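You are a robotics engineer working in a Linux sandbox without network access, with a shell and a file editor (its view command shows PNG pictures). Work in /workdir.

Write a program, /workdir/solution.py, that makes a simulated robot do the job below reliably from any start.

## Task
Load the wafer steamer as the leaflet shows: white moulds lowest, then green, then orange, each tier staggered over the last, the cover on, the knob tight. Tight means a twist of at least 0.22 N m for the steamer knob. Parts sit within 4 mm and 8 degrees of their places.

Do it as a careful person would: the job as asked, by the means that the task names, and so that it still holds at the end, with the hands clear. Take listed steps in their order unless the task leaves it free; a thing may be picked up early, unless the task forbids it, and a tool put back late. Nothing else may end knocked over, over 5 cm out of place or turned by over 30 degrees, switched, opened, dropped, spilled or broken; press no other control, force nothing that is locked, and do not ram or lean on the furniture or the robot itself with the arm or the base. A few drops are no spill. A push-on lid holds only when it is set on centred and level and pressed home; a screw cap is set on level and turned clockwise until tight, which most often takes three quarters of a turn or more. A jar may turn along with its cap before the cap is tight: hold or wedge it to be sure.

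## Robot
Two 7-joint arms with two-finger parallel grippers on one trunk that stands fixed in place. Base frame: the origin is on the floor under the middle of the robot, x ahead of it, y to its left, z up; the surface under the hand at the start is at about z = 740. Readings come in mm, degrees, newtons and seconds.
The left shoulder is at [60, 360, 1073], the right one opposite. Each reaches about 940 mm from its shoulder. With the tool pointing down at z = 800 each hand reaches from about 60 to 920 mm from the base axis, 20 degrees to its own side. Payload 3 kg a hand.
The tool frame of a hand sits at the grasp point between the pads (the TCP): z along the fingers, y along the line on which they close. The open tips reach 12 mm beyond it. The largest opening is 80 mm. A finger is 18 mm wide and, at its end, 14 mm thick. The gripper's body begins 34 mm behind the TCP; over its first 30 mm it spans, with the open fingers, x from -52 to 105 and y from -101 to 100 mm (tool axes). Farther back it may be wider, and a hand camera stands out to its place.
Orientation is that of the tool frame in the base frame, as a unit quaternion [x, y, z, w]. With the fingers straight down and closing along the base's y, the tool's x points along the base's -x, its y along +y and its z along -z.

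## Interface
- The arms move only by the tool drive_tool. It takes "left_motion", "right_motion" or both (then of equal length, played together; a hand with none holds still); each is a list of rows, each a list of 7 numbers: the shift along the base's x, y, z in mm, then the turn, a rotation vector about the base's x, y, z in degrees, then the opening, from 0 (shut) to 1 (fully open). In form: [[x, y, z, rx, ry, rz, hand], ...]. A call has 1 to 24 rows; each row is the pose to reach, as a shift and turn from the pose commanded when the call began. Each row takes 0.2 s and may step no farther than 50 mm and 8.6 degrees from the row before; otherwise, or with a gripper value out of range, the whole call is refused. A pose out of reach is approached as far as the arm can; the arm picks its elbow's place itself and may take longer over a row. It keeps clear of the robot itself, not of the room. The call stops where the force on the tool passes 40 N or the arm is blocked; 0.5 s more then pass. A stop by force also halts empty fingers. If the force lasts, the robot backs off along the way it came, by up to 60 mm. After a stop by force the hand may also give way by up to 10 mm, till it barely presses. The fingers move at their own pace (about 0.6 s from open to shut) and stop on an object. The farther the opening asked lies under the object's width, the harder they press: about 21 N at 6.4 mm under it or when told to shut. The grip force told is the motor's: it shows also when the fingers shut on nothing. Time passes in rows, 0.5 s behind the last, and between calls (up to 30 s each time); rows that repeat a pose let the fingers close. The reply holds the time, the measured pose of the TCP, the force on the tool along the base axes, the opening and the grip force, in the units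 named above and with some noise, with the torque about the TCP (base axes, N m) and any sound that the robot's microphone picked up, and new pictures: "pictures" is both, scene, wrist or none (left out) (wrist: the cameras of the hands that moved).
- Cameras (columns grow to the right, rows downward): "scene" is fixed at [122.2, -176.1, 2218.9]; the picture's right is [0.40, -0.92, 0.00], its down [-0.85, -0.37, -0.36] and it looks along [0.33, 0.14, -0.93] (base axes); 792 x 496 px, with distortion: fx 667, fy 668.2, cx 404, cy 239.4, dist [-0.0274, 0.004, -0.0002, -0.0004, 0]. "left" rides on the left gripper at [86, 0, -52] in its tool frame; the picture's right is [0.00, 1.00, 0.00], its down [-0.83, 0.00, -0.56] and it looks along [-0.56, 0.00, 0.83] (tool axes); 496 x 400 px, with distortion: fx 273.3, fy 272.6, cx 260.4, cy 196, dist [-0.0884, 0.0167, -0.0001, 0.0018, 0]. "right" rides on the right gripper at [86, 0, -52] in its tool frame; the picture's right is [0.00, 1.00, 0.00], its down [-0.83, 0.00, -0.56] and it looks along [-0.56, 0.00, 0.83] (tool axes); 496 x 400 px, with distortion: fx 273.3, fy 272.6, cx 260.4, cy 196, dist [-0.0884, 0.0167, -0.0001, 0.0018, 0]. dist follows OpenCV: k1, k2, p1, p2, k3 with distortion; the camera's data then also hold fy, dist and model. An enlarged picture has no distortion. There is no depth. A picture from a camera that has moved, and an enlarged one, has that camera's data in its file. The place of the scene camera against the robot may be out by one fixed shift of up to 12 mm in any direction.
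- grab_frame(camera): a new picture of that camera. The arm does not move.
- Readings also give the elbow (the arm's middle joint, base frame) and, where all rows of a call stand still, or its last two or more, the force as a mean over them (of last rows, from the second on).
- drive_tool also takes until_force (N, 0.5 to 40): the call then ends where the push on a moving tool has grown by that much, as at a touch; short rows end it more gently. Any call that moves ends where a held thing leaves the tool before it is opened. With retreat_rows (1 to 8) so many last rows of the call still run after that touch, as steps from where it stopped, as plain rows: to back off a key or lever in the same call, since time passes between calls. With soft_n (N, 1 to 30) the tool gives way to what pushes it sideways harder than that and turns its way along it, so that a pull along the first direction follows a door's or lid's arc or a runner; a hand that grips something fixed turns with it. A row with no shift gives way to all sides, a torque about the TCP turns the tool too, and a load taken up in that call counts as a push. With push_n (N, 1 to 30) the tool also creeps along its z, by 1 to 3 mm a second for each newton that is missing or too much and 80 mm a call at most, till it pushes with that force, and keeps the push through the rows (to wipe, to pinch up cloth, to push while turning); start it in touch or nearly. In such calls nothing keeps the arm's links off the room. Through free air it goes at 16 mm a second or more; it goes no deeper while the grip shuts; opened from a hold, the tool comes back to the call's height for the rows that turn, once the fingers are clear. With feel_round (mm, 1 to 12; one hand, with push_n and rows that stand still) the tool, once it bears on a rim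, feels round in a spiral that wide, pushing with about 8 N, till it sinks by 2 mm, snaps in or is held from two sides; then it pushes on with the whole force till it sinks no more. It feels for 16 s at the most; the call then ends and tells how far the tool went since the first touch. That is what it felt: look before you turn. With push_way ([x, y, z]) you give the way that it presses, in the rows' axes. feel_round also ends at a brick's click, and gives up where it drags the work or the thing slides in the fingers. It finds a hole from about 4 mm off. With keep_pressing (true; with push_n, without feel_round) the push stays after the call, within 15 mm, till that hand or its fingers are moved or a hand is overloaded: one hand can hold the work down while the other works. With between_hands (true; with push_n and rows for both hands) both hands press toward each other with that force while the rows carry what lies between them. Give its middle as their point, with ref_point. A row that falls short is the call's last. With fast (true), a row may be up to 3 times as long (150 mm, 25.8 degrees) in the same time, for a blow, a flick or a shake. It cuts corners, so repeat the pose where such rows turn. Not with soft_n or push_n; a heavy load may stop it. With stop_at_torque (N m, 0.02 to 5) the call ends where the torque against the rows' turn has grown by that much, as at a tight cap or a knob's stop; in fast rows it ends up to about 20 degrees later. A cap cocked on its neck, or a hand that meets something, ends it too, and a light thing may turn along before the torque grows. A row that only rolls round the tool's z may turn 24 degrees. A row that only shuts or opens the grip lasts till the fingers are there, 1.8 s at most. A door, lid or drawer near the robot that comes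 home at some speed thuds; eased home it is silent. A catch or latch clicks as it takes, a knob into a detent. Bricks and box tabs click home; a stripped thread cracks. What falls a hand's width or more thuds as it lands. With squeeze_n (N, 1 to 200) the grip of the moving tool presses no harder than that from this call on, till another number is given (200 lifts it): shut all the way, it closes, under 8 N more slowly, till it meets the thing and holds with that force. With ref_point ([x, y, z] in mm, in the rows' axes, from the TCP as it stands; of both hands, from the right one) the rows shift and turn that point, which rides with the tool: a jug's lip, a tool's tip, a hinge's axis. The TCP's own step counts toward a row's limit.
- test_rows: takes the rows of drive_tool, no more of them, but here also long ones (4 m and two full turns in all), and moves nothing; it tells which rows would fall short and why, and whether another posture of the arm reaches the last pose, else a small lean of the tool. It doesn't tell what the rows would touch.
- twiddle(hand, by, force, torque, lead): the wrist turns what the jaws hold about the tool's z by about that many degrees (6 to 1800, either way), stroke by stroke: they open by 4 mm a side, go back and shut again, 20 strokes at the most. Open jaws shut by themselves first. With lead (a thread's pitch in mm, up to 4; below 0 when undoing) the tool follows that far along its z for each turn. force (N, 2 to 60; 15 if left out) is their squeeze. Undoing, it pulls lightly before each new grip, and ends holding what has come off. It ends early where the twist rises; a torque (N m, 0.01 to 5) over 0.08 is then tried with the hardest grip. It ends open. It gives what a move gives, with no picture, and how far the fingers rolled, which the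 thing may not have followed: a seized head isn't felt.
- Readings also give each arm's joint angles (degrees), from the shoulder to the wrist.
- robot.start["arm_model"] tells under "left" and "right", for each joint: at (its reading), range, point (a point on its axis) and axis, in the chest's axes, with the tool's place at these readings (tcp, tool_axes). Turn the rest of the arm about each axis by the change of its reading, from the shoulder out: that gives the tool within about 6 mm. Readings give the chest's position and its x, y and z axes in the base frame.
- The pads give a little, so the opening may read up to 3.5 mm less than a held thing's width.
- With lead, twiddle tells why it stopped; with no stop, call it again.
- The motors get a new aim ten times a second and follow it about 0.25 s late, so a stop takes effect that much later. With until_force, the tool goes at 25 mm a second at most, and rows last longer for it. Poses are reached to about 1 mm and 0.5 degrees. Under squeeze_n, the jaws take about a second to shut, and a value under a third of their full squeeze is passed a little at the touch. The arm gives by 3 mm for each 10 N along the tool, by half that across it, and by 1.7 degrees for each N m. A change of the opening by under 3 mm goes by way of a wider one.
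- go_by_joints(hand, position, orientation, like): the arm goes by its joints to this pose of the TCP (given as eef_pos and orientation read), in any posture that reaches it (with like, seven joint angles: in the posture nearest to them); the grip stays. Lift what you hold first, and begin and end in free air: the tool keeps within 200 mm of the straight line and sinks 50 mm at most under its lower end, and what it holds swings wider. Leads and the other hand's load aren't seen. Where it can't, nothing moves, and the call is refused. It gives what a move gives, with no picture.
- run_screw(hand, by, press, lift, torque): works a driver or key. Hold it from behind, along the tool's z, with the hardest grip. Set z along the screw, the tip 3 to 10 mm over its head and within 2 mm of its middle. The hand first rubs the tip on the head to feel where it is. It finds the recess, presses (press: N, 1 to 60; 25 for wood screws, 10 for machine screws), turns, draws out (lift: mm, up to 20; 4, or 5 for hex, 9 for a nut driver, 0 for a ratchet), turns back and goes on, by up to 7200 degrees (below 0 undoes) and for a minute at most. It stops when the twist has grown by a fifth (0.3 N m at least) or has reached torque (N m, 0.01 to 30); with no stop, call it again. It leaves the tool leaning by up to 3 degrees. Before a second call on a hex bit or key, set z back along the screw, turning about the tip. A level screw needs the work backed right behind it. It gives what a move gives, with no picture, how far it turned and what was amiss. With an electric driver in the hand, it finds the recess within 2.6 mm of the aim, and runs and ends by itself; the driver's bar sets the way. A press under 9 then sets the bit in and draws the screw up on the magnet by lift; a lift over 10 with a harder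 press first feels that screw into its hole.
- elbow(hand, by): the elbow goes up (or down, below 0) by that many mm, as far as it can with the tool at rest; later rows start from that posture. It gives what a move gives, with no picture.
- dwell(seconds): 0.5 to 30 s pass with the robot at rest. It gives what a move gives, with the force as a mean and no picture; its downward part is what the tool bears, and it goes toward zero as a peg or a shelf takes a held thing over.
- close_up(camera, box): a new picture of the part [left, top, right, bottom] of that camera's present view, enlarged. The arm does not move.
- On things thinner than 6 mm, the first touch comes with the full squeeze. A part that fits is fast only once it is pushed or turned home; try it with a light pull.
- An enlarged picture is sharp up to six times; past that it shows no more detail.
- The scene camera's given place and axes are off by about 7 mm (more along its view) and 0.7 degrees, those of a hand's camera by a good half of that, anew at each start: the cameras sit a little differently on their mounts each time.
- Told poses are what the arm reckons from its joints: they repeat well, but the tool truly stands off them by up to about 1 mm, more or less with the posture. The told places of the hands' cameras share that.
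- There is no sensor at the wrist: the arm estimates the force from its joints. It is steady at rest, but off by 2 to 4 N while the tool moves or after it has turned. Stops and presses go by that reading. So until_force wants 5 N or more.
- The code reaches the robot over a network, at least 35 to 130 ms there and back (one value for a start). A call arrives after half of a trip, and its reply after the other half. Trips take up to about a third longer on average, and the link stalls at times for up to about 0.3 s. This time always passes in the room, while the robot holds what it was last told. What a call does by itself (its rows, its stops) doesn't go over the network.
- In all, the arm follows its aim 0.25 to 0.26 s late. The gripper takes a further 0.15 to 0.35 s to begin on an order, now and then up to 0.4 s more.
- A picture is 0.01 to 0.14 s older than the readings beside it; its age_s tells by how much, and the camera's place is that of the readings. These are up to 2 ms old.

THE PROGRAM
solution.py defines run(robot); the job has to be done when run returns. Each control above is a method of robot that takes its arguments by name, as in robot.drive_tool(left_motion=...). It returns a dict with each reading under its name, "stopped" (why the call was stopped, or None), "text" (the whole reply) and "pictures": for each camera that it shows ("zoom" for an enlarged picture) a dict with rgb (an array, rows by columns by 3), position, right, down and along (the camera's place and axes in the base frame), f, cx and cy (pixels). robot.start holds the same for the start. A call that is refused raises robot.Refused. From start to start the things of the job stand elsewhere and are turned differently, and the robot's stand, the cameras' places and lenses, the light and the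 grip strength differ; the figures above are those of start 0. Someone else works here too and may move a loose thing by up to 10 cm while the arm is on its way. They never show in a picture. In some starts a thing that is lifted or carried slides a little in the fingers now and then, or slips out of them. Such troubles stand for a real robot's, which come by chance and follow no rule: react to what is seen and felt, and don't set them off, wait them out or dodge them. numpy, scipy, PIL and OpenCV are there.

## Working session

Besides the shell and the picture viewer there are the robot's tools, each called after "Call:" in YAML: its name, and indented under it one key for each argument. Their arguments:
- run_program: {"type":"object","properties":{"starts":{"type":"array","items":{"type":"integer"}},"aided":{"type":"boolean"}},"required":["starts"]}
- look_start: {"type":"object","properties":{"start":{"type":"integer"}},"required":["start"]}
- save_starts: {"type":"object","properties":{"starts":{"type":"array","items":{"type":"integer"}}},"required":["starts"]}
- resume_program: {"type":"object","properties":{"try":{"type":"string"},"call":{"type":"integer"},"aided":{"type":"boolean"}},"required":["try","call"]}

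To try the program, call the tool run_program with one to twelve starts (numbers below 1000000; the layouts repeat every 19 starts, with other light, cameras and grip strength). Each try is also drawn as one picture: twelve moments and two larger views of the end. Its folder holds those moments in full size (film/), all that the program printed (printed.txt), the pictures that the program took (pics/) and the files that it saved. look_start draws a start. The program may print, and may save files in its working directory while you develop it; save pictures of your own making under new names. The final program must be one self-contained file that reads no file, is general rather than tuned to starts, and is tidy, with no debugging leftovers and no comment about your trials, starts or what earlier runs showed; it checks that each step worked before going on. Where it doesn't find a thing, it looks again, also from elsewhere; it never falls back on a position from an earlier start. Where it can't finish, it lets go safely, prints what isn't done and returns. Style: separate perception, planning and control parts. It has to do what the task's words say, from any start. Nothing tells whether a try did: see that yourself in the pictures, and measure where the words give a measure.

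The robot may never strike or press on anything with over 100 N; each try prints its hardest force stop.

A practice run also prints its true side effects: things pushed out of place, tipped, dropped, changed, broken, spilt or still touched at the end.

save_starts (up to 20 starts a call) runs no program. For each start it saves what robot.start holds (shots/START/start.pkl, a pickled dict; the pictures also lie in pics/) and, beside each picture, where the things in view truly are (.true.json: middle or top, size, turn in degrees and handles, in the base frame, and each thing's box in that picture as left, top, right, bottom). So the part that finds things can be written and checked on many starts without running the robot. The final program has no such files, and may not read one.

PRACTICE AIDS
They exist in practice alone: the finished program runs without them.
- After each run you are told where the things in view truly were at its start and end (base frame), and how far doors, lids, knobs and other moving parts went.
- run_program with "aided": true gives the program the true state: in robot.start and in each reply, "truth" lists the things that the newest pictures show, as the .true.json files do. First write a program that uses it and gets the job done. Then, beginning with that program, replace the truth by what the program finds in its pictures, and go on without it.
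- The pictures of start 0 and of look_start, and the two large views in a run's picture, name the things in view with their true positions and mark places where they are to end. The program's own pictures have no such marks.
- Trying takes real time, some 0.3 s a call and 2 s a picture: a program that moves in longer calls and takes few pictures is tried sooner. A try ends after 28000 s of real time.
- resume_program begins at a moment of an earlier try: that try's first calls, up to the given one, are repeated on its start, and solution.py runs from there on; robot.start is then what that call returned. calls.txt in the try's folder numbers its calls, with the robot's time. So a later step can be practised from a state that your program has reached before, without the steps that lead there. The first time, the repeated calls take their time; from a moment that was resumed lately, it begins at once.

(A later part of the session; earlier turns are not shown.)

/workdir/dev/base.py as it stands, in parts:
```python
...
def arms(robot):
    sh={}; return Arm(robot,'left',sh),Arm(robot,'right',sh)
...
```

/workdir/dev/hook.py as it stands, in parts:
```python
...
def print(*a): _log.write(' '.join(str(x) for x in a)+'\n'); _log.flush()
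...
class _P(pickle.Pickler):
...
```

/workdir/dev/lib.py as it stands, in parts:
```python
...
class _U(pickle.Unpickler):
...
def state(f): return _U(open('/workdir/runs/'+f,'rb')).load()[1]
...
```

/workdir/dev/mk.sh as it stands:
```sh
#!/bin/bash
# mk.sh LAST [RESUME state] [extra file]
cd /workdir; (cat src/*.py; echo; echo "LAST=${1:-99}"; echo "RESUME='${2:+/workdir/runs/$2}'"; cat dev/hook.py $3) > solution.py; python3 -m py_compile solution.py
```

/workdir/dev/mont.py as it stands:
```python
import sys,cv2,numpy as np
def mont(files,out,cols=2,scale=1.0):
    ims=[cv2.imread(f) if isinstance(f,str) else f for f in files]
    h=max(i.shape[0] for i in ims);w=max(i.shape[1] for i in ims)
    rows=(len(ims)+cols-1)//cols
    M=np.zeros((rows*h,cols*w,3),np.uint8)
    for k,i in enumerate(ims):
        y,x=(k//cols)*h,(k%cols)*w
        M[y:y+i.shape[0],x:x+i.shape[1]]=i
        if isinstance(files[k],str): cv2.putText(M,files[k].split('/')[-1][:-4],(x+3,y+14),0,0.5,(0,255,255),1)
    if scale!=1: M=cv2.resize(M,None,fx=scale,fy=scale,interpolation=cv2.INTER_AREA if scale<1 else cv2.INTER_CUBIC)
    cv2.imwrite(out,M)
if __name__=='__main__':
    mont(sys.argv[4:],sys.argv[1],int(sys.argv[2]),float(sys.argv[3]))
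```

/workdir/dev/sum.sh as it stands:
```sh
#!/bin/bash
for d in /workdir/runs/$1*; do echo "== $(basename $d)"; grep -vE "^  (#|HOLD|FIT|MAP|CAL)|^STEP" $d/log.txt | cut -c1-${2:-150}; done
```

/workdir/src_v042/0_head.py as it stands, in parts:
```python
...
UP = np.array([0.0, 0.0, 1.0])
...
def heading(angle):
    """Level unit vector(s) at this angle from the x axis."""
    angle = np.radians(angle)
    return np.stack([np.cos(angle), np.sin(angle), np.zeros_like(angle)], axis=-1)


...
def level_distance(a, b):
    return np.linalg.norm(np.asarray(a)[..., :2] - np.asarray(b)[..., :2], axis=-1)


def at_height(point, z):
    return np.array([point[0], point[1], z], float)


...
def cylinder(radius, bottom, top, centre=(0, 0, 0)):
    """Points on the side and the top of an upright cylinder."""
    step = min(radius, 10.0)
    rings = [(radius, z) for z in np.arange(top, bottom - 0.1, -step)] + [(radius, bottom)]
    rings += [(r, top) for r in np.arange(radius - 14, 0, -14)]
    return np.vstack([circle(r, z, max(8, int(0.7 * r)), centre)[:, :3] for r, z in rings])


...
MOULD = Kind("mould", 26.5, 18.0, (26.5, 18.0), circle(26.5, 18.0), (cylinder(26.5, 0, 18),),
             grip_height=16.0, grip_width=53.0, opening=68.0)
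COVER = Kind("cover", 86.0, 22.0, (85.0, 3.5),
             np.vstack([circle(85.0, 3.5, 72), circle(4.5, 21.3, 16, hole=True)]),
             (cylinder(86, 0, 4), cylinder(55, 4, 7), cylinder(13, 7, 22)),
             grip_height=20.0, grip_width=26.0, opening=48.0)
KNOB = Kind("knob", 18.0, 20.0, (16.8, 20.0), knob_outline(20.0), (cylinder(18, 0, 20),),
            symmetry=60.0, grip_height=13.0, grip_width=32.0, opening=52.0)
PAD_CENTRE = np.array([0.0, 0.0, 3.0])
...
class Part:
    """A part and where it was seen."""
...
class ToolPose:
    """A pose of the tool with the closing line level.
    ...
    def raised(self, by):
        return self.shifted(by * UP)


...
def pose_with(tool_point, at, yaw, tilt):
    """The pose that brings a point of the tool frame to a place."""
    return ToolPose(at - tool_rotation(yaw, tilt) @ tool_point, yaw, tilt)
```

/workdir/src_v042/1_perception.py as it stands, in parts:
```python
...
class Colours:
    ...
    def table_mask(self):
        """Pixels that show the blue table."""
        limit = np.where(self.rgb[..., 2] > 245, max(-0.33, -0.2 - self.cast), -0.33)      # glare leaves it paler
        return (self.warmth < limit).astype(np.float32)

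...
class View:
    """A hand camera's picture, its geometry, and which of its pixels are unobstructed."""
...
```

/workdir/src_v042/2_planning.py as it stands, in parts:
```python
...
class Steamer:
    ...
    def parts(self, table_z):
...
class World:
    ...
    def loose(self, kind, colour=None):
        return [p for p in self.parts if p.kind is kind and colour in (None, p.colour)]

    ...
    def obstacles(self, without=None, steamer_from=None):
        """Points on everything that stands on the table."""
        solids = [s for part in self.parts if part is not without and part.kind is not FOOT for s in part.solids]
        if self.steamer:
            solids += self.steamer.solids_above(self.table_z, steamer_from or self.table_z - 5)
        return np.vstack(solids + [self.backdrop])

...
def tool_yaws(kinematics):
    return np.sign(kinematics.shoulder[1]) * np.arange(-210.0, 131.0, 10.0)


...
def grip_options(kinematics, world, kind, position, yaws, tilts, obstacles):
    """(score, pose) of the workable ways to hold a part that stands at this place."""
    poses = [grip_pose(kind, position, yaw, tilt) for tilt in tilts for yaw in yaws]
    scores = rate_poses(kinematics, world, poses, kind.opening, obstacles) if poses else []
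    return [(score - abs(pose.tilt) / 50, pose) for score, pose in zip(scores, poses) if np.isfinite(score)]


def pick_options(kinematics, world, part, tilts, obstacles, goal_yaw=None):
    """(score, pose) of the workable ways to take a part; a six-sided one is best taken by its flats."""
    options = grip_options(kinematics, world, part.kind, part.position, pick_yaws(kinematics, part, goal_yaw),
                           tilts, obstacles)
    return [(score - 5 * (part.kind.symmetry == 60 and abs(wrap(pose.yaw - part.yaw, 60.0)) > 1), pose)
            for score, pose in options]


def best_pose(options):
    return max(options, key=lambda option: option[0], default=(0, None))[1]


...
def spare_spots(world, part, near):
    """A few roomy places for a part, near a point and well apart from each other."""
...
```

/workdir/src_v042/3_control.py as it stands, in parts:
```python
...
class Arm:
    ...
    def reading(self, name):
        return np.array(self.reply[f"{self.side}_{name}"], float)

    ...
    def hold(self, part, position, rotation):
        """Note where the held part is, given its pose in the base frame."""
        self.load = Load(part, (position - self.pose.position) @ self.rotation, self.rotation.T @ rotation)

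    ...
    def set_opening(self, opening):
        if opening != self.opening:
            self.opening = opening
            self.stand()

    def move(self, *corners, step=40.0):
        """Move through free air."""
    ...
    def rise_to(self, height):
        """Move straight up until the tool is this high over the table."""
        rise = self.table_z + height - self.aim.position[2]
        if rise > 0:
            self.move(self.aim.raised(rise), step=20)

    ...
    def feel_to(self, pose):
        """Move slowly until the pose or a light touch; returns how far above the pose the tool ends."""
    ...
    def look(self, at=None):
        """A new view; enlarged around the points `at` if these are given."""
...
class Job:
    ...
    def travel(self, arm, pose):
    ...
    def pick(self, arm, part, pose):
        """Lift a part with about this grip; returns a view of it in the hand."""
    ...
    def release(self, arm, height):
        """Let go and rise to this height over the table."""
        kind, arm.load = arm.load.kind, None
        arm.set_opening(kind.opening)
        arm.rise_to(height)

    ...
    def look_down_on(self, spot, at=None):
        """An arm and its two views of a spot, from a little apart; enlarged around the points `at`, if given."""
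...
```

```bash
cd /workdir && grep -E "CAL|END" runs/045*/log.txt && python -c "
import pickle,glob
print(pickle.load(open(sorted(glob.glob('runs/045_start545/fits/*.truth'))[5],'rb'))[-1])" && cat > dev/e8.py <<'EOF'

def truth_near(arm,name,p):
    arm.look(); T=[x for x in arm.reply['truth'] if name in x['name']]
    x=min(T,key=lambda x:level_distance(x['centre'],p)); print('TRUTH',{k:v for k,v in x.items() if k in('name','centre','yaw','size','tilt')}); return np.array(x['centre'],float)
def dump(job,tag,c):
    arm,views=job.look_down_on(c, at_height(c,job.world.table_z)+cylinder(36,0,50))
    _P(open(f'fits/{tag}.pk','wb')).dump(([(dict(v.picture,rgb=np.asarray(v.picture['rgb'],'u1')),v.position,v.axes,np.packbits(v.clear>0)) for v in views],c,arm.table_z))
def extra(job,robot):
    arm=job.arms[1]; w=job.world; z=arm.table_z
    part=min(w.loose(MOULD),key=lambda p:level_distance(p.position,(639,-485)))
    spot=np.array([560.,-560,z]); print('spots',spare_spots(w,part,spot))
    spot=at_height(spare_spots(w,part,spot)[0],z)
    yaws=[y for y in tool_yaws(arm.kinematics) if len(grip_options(arm.kinematics,w,MOULD,spot,[y],(-40,64),w.obstacles(part)))==2]
    print('yaws',yaws); yaw=yaws[len(yaws)//2]
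    for tilt in (-34,-40,58,64):
        job.travel(arm,ToolPose(spot+60*UP,yaw,tilt)); arm.feel_to(ToolPose(spot+17*UP,yaw,tilt)); print('TOUCH',tilt,arm.pose.position[2]-z,arm.reply['stopped']); arm.rise_to(60)
    for part,name,half in ((part,'mould',26.5),(w.loose(KNOB)[0],'knob',17)):
        kind=part.kind
        pose=best_pose(pick_options(arm.kinematics,w,part,(52.,),w.obstacles(part)))
        job.pick(arm,part,pose)
        for k in range(1,5):
            h=half if k%2 else kind.grip_height
            job.travel(arm,pose_with(PAD_CENTRE,spot+(h+30)*UP,yaw,-30))
            print('LEFT',arm.feel_to(pose_with(PAD_CENTRE,spot+(h-3)*UP,yaw,-30)))
            job.release(arm,110)
            c=truth_near(arm,name,spot); dump(job,f'{name}{k}',c); c=truth_near(arm,name,c)
            if k==4: break
            if k%2 and c[2]>z+13: at=c+(kind.grip_height-kind.height/2+2)*heading(yaw)
            else: at=at_height(c,z+kind.grip_height+3.6)
            pose=pose_with(PAD_CENTRE,at,yaw,52)
            job.travel(arm,pose.raised(70)); arm.opening=kind.opening; arm.move(pose.raised(40)); print('LEFT',arm.feel_to(pose)); arm.set_opening(0.); print('WIDTH',arm.reading('width'))
            arm.hold(part,at-kind.grip_height*UP,np.eye(3)); arm.move(pose.raised(30),step=15)
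EOF
dev/mk.sh 1 045_start545/state_end.pkl dev/e8.py
```

```text
runs/045_start403/log.txt:  CAL left [-2.05  4.57  1.29 -0.2   0.05  0.65] 739.95
runs/045_start403/log.txt:  CAL right [-0.04 -1.85 -1.15  0.36  0.15  0.38] 740.01
runs/045_start403/log.txt:END after call 38 real 187
runs/045_start541/log.txt:  CAL left [-0.18 -2.7  -5.62  0.08 -0.08  0.03] 739.01
runs/045_start541/log.txt:  CAL right [ 3.93 -1.85  4.12  0.27  0.01  0.07] 740.16
runs/045_start541/log.txt:END after call 38 real 210
runs/045_start545/log.txt:  CAL left [-1.67  3.39 -2.78  0.05  0.2  -0.03] 738.39
runs/045_start545/log.txt:  CAL right [-2.85  0.88 -6.13 -0.36 -0.26  0.23] 742.24
runs/045_start545/log.txt:END after call 38 real 215
{'name': 'steamer knob', 'centre': [612.0, 20.0, 750.0], 'size': [35.0, 35.0, 20.0], 'yaw': 151.0, 'tilt': 0, 'foot_top_z': [740.0, 760.0]}
```

Call:
resume_program:
  try: "045_start545"
  call: 38
  aided: true

```text
start 545: the program ran to its end; ended at 96 s after 0 calls; force stops 0; side effects: none; picture: runs/046_start545/film.png
truly, at the start (base frame, mm): steamer foot middle [776.0, 38.0, 810.0], turned -175.0 degrees; steamer leaf middle [539.0, 246.0, 756.0], turned -83.0 degrees; white sago mould middle [526.0, -54.0, 749.0], turned -82.0 degrees; white sago mould middle [486.0, -416.0, 749.0], turned -170.0 degrees; white sago mould middle [480.0, -300.0, 749.0], turned -99.0 degrees; steamer leaf middle [733.0, 281.0, 756.0], turned -39.0 degrees; green sago mould middle [547.0, -170.0, 749.0], turned 124.0 degrees; green sago mould middle [663.0, -303.0, 749.0], turned 67.0 degrees; green sago mould middle [639.0, -485.0, 749.0], turned -15.0 degrees; steamer leaf middle [725.0, 499.0, 756.0], turned -81.0 degrees; orange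 sago mould middle [577.0, -298.0, 749.0], turned 6.0 degrees; orange sago mould middle [851.0, -305.0, 749.0], turned -126.0 degrees; orange sago mould middle [631.0, -384.0, 749.0], turned -7.0 degrees; drip cover middle [707.0, -164.0, 751.0], turned -90.0 degrees; steamer knob middle [612.0, 20.0, 750.0], turned 151.0 degrees
truly, at the end (base frame, mm): steamer foot middle [776.0, 38.0, 810.0], turned -175.0 degrees; steamer leaf middle [539.0, 246.0, 756.0], turned -83.0 degrees; white sago mould middle [526.0, -54.0, 749.0], turned -82.0 degrees; white sago mould middle [486.0, -416.0, 749.0], turned -170.0 degrees; white sago mould middle [480.0, -300.0, 749.0], turned -99.0 degrees; steamer leaf middle [733.0, 281.0, 756.0], turned -39.0 degrees; green sago mould middle [547.0, -170.0, 749.0], turned 124.0 degrees; green sago mould middle [663.0, -303.0, 749.0], turned 67.0 degrees; green sago mould middle [639.0, -485.0, 749.0], turned -15.0 degrees; steamer leaf middle [725.0, 499.0, 756.0], turned -81.0 degrees; orange sago mould middle [577.0, -298.0, 749.0], turned 6.0 degrees; orange sago mould middle [851.0, -305.0, 749.0], turned -126.0 degrees; orange sago mould middle [631.0, -384.0, 749.0], turned -7.0 degrees; drip cover middle [707.0, -164.0, 751.0], turned -90.0 degrees; steamer knob middle [612.0, 20.0, 750.0], turned 151.0 degrees
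Traceback (most recent call last):
  File "solution.py", line 2200, in run
    if 'extra' in globals(): extra(job,_robot)
                             ~~~~~^^^^^^^^^^^^
  File "solution.py", line 2216, in extra
    print('yaws',yaws); yaw=yaws[len(yaws)//2]
                            ~~~~^^^^^^^^^^^^^^
IndexError: list index out of range
```

```bash
cd /workdir && dev/sum.sh 046 400; grep -i "sound\|thud" runs/046*/log.txt | cut -c1-300
```

```text
== 046_start545
END after call 0 real 0
spots [array([ 560.  , -500.  ,  740.31]), array([ 620.  , -500.  ,  740.31]), array([ 500.  , -520.  ,  740.31]), array([ 680.  , -500.  ,  740.31]), array([ 720.  , -460.  ,  740.31]), array([ 560.  , -440.  ,  740.31]), array([ 760.  , -500.  ,  740.31]), array([ 740.  , -400.  ,  740.31])]
yaws []
FAILED Traceback (most recent call last):
  File "solution.py", line 2200, in run
    if 'extra' in globals(): extra(job,_robot)
                             ~~~~~^^^^^^^^^^^^
  File "solution.py", line 2216, in extra
    print('yaws',yaws); yaw=yaws[len(yaws)//2]
                            ~~~~^^^^^^^^^^^^^^
IndexError: list index out of range
```

```bash
cd /workdir && cat > dev/t9.py <<'EOF'
for run in ('045_start545','045_start541','045_start403'):
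    job=state(run+'/state_end.pkl'); w=job.world; print(run,w.sides)
    for arm in job.arms:
        k=arm.kinematics; part=w.loose(KNOB)[0]
        for spot in spare_spots(w,part,k.easy_spot):
            f=lambda t,ob:[int(p.yaw) for _,p in grip_options(k,w,MOULD,spot,tool_yaws(k),(t,),ob)]
            a,b=f(52,w.obstacles(part)),f(-30,w.obstacles(part)); e=np.zeros((1,3))
            print(arm.side,spot[:2],len(a),len(b),'both',sorted(set(a)&set(b)),'| free',len(f(52,e)),len(f(-30,e)),len(set(f(52,e))&set(f(-30,e))))
    print([(p.kind.name[0],[[len(pick_options(a.kinematics,w,p,(t,),w.obstacles(p))) for t in (52,-30)] for a in job.arms]) for p in w.parts if p.kind in (MOULD,KNOB)])
EOF
(cat src/*.py dev/lib.py dev/t9.py) > /tmp/t.py && python /tmp/t.py
```

```text
045_start545 (np.float64(-588.0), np.float64(686.0))
left [520. 400.] 27 14 both [-130, -120, -110, -100, -90, -80, -70] | free 27 14 7
left [580. 400.] 23 11 both [-100, -90, -70] | free 26 14 6
left [520. 100.] 25 7 both [-160, -150] | free 26 11 6
left [580. 100.] 20 10 both [-160, -150, -140, -130, -120] | free 26 12 7
left [480. 360.] 27 13 both [-130, -120, -110, -100, -90, -80, -70] | free 27 15 7
left [620. 360.] 22 8 both [-100, -90, -80, -70] | free 25 15 6
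left [520. 460.] 25 14 both [-110, -100, -90, -80, -70, -60] | free 25 14 6
left [580. 460.] 25 9 both [-110, -100, -90, -80, -70, -60] | free 25 14 6
right [ 520. -240.] 1 7 both [] | free 25 13 6
right [ 480. -200.] 4 4 both [] | free 25 12 6
right [ 540. -360.] 0 5 both [] | free 25 14 6
right [ 580. -220.] 1 2 both [] | free 25 13 6
right [ 480. -140.] 8 9 both [110, 120, 130, 140] | free 25 11 6
right [ 560. -420.] 0 3 both [] | free 25 15 6
right [ 580. -100.] 5 4 both [] | free 25 12 6
right [ 740. -360.] 10 14 both [-80, -70, 70, 80, 90, 100] | free 12 18 8
[('m', [[12, 7], [24, 2]]), ('m', [[0, 0], [11, 15]]), ('m', [[0, 4], [9, 2]]), ('m', [[9, 10], [19, 5]]), ('m', [[0, 0], [25, 12]]), ('m', [[0, 0], [6, 9]]), ('m', [[0, 0], [15, 13]]), ('m', [[0, 0], [8, 11]]), ('k', [[8, 6], [12, 7]]), ('m', [[18, 8], [24, 8]])]
045_start541 (np.float64(-534.0), np.float64(732.0))
left [580. 220.] 11 4 both [] | free 25 13 6
left [580. 160.] 0 1 both [] | free 25 13 7
left [600. 460.] 25 9 both [-110, -100, -90, -80, -70, -60] | free 25 14 6
left [580.  80.] 8 5 both [-120, -110, -100] | free 24 12 6
left [600.  20.] 9 5 both [-160, -130] | free 17 13 8
left [600. 520.] 24 9 both [-100, -90, -80, -70, -60, -50] | free 24 14 6
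left [660. 440.] 1 1 both [] | free 21 15 7
left [600. 580.] 23 13 both [-90, -80, -70, -60, -50, -40] | free 23 14 6
right [ 580. -240.] 9 2 both [120, 130] | free 26 13 7
right [ 580. -180.] 14 0 both [] | free 26 13 7
right [ 660. -380.] 16 12 both [] | free 22 16 7
right [ 600. -420.] 14 14 both [70] | free 19 14 6
right [ 580. -120.] 6 1 both [120] | free 26 12 7
right [ 720. -360.] 7 11 both [-80] | free 15 18 11
right [ 660. -440.] 12 17 both [60, 70, 80, 90, 100, 110] | free 12 17 6
right [ 720. -420.] 8 15 both [60, 70, 80, 90, 100, 110, 120] | free 9 19 8
[('m', [[2, 8], [21, 12]]), ('m', [[0, 6], [5, 7]]), ('m', [[1, 4], [12, 9]]), ('m', [[0, 0], [13, 6]]), ('m', [[1, 7], [3, 7]]), ('m', [[0, 0], [10, 9]]), ('m', [[12, 3], [9, 7]]), ('m', [[2, 5], [9, 7]]), ('m', [[0, 0], [3, 4]]), ('k', [[2, 1], [0, 0]])]
045_start403 (np.float64(-538.0), np.float64(734.0))
left [500. 200.] 12 6 both [-150, -140] | free 25 12 6
left [480. 140.] 19 6 both [-160, -150, -140, -130] | free 25 11 6
left [640. 280.] 4 5 both [] | free 25 14 6
left [640. 420.] 22 9 both [70] | free 24 16 7
left [680. 460.] 16 14 both [-110, -100, -90, -80, 70, 80] | free 18 17 9
left [480.  80.] 2 1 both [] | free 26 11 7
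left [480. 440.] 3 5 both [] | free 26 15 8
left [740. 480.] 6 12 both [] | free 12 14 8
right [ 540. -280.] 4 2 both [] | free 26 13 6
right [ 500. -320.] 3 6 both [] | free 28 13 6
right [ 580. -320.] 2 4 both [80, 90] | free 27 14 7
right [ 640. -200.] 5 8 both [130] | free 22 15 9
right [ 520. -160.] 0 1 both [] | free 26 12 7
right [ 600. -460.] 6 10 both [] | free 15 11 1
right [ 480. -380.] 2 9 both [130] | free 27 14 6
right [ 620. -140.] 6 2 both [] | free 24 14 9
[('m', [[10, 5], [20, 7]]), ('m', [[0, 0], [27, 9]]), ('m', [[5, 1], [26, 7]]), ('m', [[0, 0], [15, 13]]), ('m', [[2, 0], [18, 5]]), ('m', [[0, 0], [12, 13]]), ('m', [[2, 2], [12, 3]]), ('m', [[7, 3], [11, 5]]), ('m', [[12, 4], [11, 3]]), ('k', [[17, 3], [11, 4]])]
```

```bash
cd /workdir && cat > dev/e8.py <<'EOF'

def truth_near(arm,name,p):
    arm.look(); T=[x for x in arm.reply['truth'] if name in x['name']]
    x=min(T,key=lambda x:level_distance(x['centre'],p)); print('TRUTH',{k:v for k,v in x.items() if k in('name','centre','yaw','size','tilt')}); return np.array(x['centre'],float),x['tilt']
def dump(job,tag,c,tilt):
    for suffix,at in (('',at_height(c,job.world.table_z)+cylinder(36,0,50)),('_wide',None)):
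        arm,views=job.look_down_on(c,at)
        _P(open(f'fits/{tag}{suffix}.pk','wb')).dump(([(dict(v.picture,rgb=np.asarray(v.picture['rgb'],'u1')),v.position,v.axes,np.packbits(v.clear>0)) for v in views],c,arm.table_z,tilt,job.world))
def tumble(job,arm,parts,near):
    w=job.world; z=arm.table_z
    for part,name,half in parts:
        kind=part.kind
        for spot in spare_spots(w,replace(part,kind=COVER),near)+spare_spots(w,part,near):
            yaws=[y for y in tool_yaws(arm.kinematics) if len(grip_options(arm.kinematics,w,MOULD,spot,[y],(-30,52),w.obstacles(part)))==2]
            if len(yaws)>1: break
        spot=at_height(spot,z); print('yaws',spot,yaws); yaw=yaws[len(yaws)//2]
        pose=best_pose(pick_options(arm.kinematics,w,part,(52.,),w.obstacles(part)))
        job.pick(arm,part,pose)
        for k in range(1,5):
            h=half if k%2 else kind.grip_height
            job.travel(arm,pose_with(PAD_CENTRE,spot+(h+40)*UP,yaw,-30))
            print('LEFT',arm.feel_to(pose_with(PAD_CENTRE,spot+(h-3)*UP,yaw,-30)))
            job.release(arm,110)
            c,t=truth_near(arm,name,spot); dump(job,f'{name}{k}',c,t); c,t=truth_near(job.busy_arm,name,c)
            if k==4: w.parts.append(Part(kind,at_height(c,z),0.,part.tints)); break
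            if k%2 and c[2]>z+11: at=c+(kind.grip_height-kind.height/2+2)*heading(yaw)
            else: at=at_height(c,z+kind.grip_height+3.6)
            pose=pose_with(PAD_CENTRE,at,yaw,52)
            job.travel(arm,pose.raised(70)); arm.opening=kind.opening; arm.move(pose.raised(40)); print('LEFT',arm.feel_to(pose)); arm.set_opening(0.); print('WIDTH',arm.reading('width'))
            arm.hold(part,at-kind.grip_height*UP,np.eye(3)); arm.move(pose.raised(30),step=15)
def extra(job,robot):
    w=job.world; part=min(w.loose(MOULD),key=lambda p:level_distance(p.position,(639,-485)))
    tumble(job,job.arms[1],((part,'mould',26.5),(w.loose(KNOB)[0],'knob',17)),np.array([700.,-450,740]))
EOF
dev/mk.sh 1 045_start545/state_end.pkl dev/e8.py
```

```text
(no output)
```

Call:
resume_program:
  try: "045_start545"
  call: 38
  aided: true

```text
start 545: the program ran to its end; ended at 271 s after 117 calls; force stops 0; side effects: ss knob is still touched; picture: runs/047_start545/film.png
truly, at the start (base frame, mm): steamer foot middle [776.0, 38.0, 810.0], turned -175.0 degrees; steamer leaf middle [539.0, 246.0, 756.0], turned -83.0 degrees; white sago mould middle [526.0, -54.0, 749.0], turned -82.0 degrees; white sago mould middle [486.0, -416.0, 749.0], turned -170.0 degrees; white sago mould middle [480.0, -300.0, 749.0], turned -99.0 degrees; steamer leaf middle [733.0, 281.0, 756.0], turned -39.0 degrees; green sago mould middle [547.0, -170.0, 749.0], turned 124.0 degrees; green sago mould middle [663.0, -303.0, 749.0], turned 67.0 degrees; green sago mould middle [639.0, -485.0, 749.0], turned -15.0 degrees; steamer leaf middle [725.0, 499.0, 756.0], turned -81.0 degrees; orange sago mould middle [577.0, -298.0, 749.0], turned 6.0 degrees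; orange sago mould middle [851.0, -305.0, 749.0], turned -126.0 degrees; orange sago mould middle [631.0, -384.0, 749.0], turned -7.0 degrees; drip cover middle [707.0, -164.0, 751.0], turned -90.0 degrees; steamer knob middle [612.0, 20.0, 750.0], turned 151.0 degrees
truly, at the end (base frame, mm): steamer foot middle [776.0, 38.0, 810.0], turned -175.0 degrees; steamer leaf middle [539.0, 246.0, 756.0], turned -83.0 degrees; white sago mould middle [526.0, -54.0, 749.0], turned -82.0 degrees; white sago mould middle [486.0, -416.0, 749.0], turned -170.0 degrees; white sago mould middle [480.0, -300.0, 749.0], turned -99.0 degrees; steamer leaf middle [733.0, 281.0, 756.0], turned -39.0 degrees; green sago mould middle [547.0, -170.0, 749.0], turned 124.0 degrees; green sago mould middle [663.0, -303.0, 749.0], turned 67.0 degrees; green sago mould middle [776.0, -428.0, 765.0], turned 177.0 degrees; steamer leaf middle [725.0, 499.0, 756.0], turned -81.0 degrees; orange sago mould middle [577.0, -298.0, 749.0], turned 6.0 degrees; orange sago mould middle [851.0, -305.0, 749.0], turned -126.0 degrees; orange sago mould middle [631.0, -384.0, 749.0], turned -7.0 degrees; drip cover middle [707.0, -164.0, 751.0], turned -90.0 degrees; steamer knob middle [681.0, -457.0, 757.0], turned 28.0 degrees
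e(KNOB)[0],'knob',17)),np.array([700.,-450,740]))
    ~~~~~~^^^^^^^^^^^^^^^^^^^^^^^^^^^^^^^^^^^^^^^^^^^^^^^^^^^^^^^^^^^^^^^^^^^^^^^^^^^^^^^^^^^^^^^^^^^^^^
  File "solution.py", line 2232, in tumble
    arm.hold(part,at-kind.grip_height*UP,np.eye(3)); arm.move(pose.raised(30),step=15)
                                                     ~~~~~~~~^^^^^^^^^^^^^^^^^^^^^^^^^
  File "solution.py", line 1449, in move
    self.check_load()
    ~~~~~~~~~~~~~~~^^
  File "solution.py", line 1412, in check_load
    raise Setback(f"the {name} left the fingers")
<run_path>.Setback: the knob left the fingers
```

```bash
cd /workdir && dev/sum.sh 047 400; grep -i "sound\|thud" runs/047*/log.txt | cut -c1-300
```

```text
== 047_start545
END after call 0 real 0
yaws [ 780.   -440.    742.24] [np.float64(110.0), np.float64(100.0), np.float64(90.0), np.float64(80.0), np.float64(-90.0)]
LEFT 2.661125272324398
TRUTH {'name': 'green sago mould', 'centre': [782.0, -430.0, 766.0], 'size': [53.0, 53.0, 18.0], 'yaw': 167.0, 'tilt': 85}
TRUTH {'name': 'green sago mould', 'centre': [782.0, -430.0, 766.0], 'size': [53.0, 53.0, 18.0], 'yaw': 167.0, 'tilt': 85}
LEFT 0.05301557402299295
WIDTH 50.8
LEFT 3.161125272324398
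TRUTH {'name': 'green sago mould', 'centre': [780.0, -443.0, 749.0], 'size': [53.0, 53.0, 18.0], 'yaw': -110.0, 'tilt': 180}
TRUTH {'name': 'green sago mould', 'centre': [780.0, -443.0, 749.0], 'size': [53.0, 53.0, 18.0], 'yaw': -110.0, 'tilt': 180}
LEFT 0.4122170577007864
WIDTH 49.7
LEFT 3.2611252723244206
TRUTH {'name': 'green sago mould', 'centre': [785.0, -468.0, 749.0], 'size': [53.0, 53.0, 18.0], 'yaw': 145.0, 'tilt': 0}
TRUTH {'name': 'green sago mould', 'centre': [785.0, -468.0, 749.0], 'size': [53.0, 53.0, 18.0], 'yaw': 145.0, 'tilt': 0}
LEFT 0.11221705770071821
WIDTH 51.8
LEFT 12.161125272324398
TRUTH {'name': 'green sago mould', 'centre': [777.0, -428.0, 766.0], 'size': [53.0, 53.0, 18.0], 'yaw': 176.0, 'tilt': 85}
TRUTH {'name': 'green sago mould', 'centre': [777.0, -428.0, 766.0], 'size': [53.0, 53.0, 18.0], 'yaw': 176.0, 'tilt': 85}
yaws [ 680.   -460.    742.24] [np.float64(80.0), np.float64(70.0), np.float64(60.0)]
LEFT 3.3611252723244434
TRUTH {'name': 'steamer knob', 'centre': [681.0, -455.0, 758.0], 'size': [35.0, 35.0, 20.0], 'yaw': -93.0, 'tilt': 90}
TRUTH {'name': 'steamer knob', 'centre': [681.0, -455.0, 758.0], 'size': [35.0, 35.0, 20.0], 'yaw': -93.0, 'tilt': 90}
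LEFT 20.85301557402306
WIDTH 24.1
FAILED Traceback (most recent call last):
  File "solution.py", line 2200, in run
    if 'extra' in globals(): extra(job,_robot)
                             ~~~~~^^^^^^^^^^^^
  File "solution.py", line 2235, in extra
    tumble(job,job.arms[1],((part,'mould',26.5),(w.loose(KNOB)[0],'knob',17)),np.array([700.,-450,740]))
    ~~~~~~^^^^^^^^^^^^^^^^^^^^^^^^^^^^^^^^^^^^^^^^^^^^^^^^^^^^^^^^^^^^^^^^^^^^^^^^^^^^^^^^^^^^^^^^^^^^^^
  File "solution.py", line 2232, in tumble
    arm.hold(part,at-kind.grip_height*UP,np.eye(3)); arm.move(pose.raised(30),step=15)
                                                     ~~~~~~~~^^^^^^^^^^^^^^^^^^^^^^^^^
  File "solution.py", line 1449, in move
    self.check_load()
    ~~~~~~~~~~~~~~~^^
  File "solution.py", line 1412, in check_load
    raise Setback(f"the {name} left the fingers")
<run_path>.Setback: the knob left the fingers
```

```bash
cd /workdir && cat >> dev/lib.py <<'EOF'
def loadviews(f):
    r=_U(open(f if f.startswith('/') else '/workdir/runs/'+f,'rb')).load(); vs=[]
    for pic,pos,axes,clear in r[0]:
        v=View(pic,np.zeros(6)); v.position,v.axes=pos,axes; v.clear=np.unpackbits(clear)[:v.clear.size].reshape(v.clear.shape).astype('f4'); vs.append(v)
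    return (vs,*r[1:])
EOF
cat > dev/t10.py <<'EOF'
import glob
ims=[]
for f in sorted(sum((glob.glob(f'/workdir/runs/{a}*/fits/*[0-9].pk') for a in sys.argv[1:]),[])):
    vs,c,z,t,w=loadviews(f)
    for v in vs:
        im=np.ascontiguousarray(v.colours.pixels[...,::-1]); m=(v.colours.table_mask()<.5).astype('u1')
        cs,_=cv2.findContours(m,cv2.RETR_LIST,cv2.CHAIN_APPROX_NONE); cv2.drawContours(im,cs,-1,(255,0,255),1)
        cv2.putText(im,f'{os.path.basename(f)} {t}',(3,14),0,.5,(0,255,255)); ims.append(im)
mont(ims,'/tmp/a.png',4 if len(ims)<13 else 6,.75 if len(ims)<13 else .5)
EOF
(cat src/*.py dev/lib.py dev/t10.py) > /tmp/t.py && python /tmp/t.py 047
```

```text
(no output)
```

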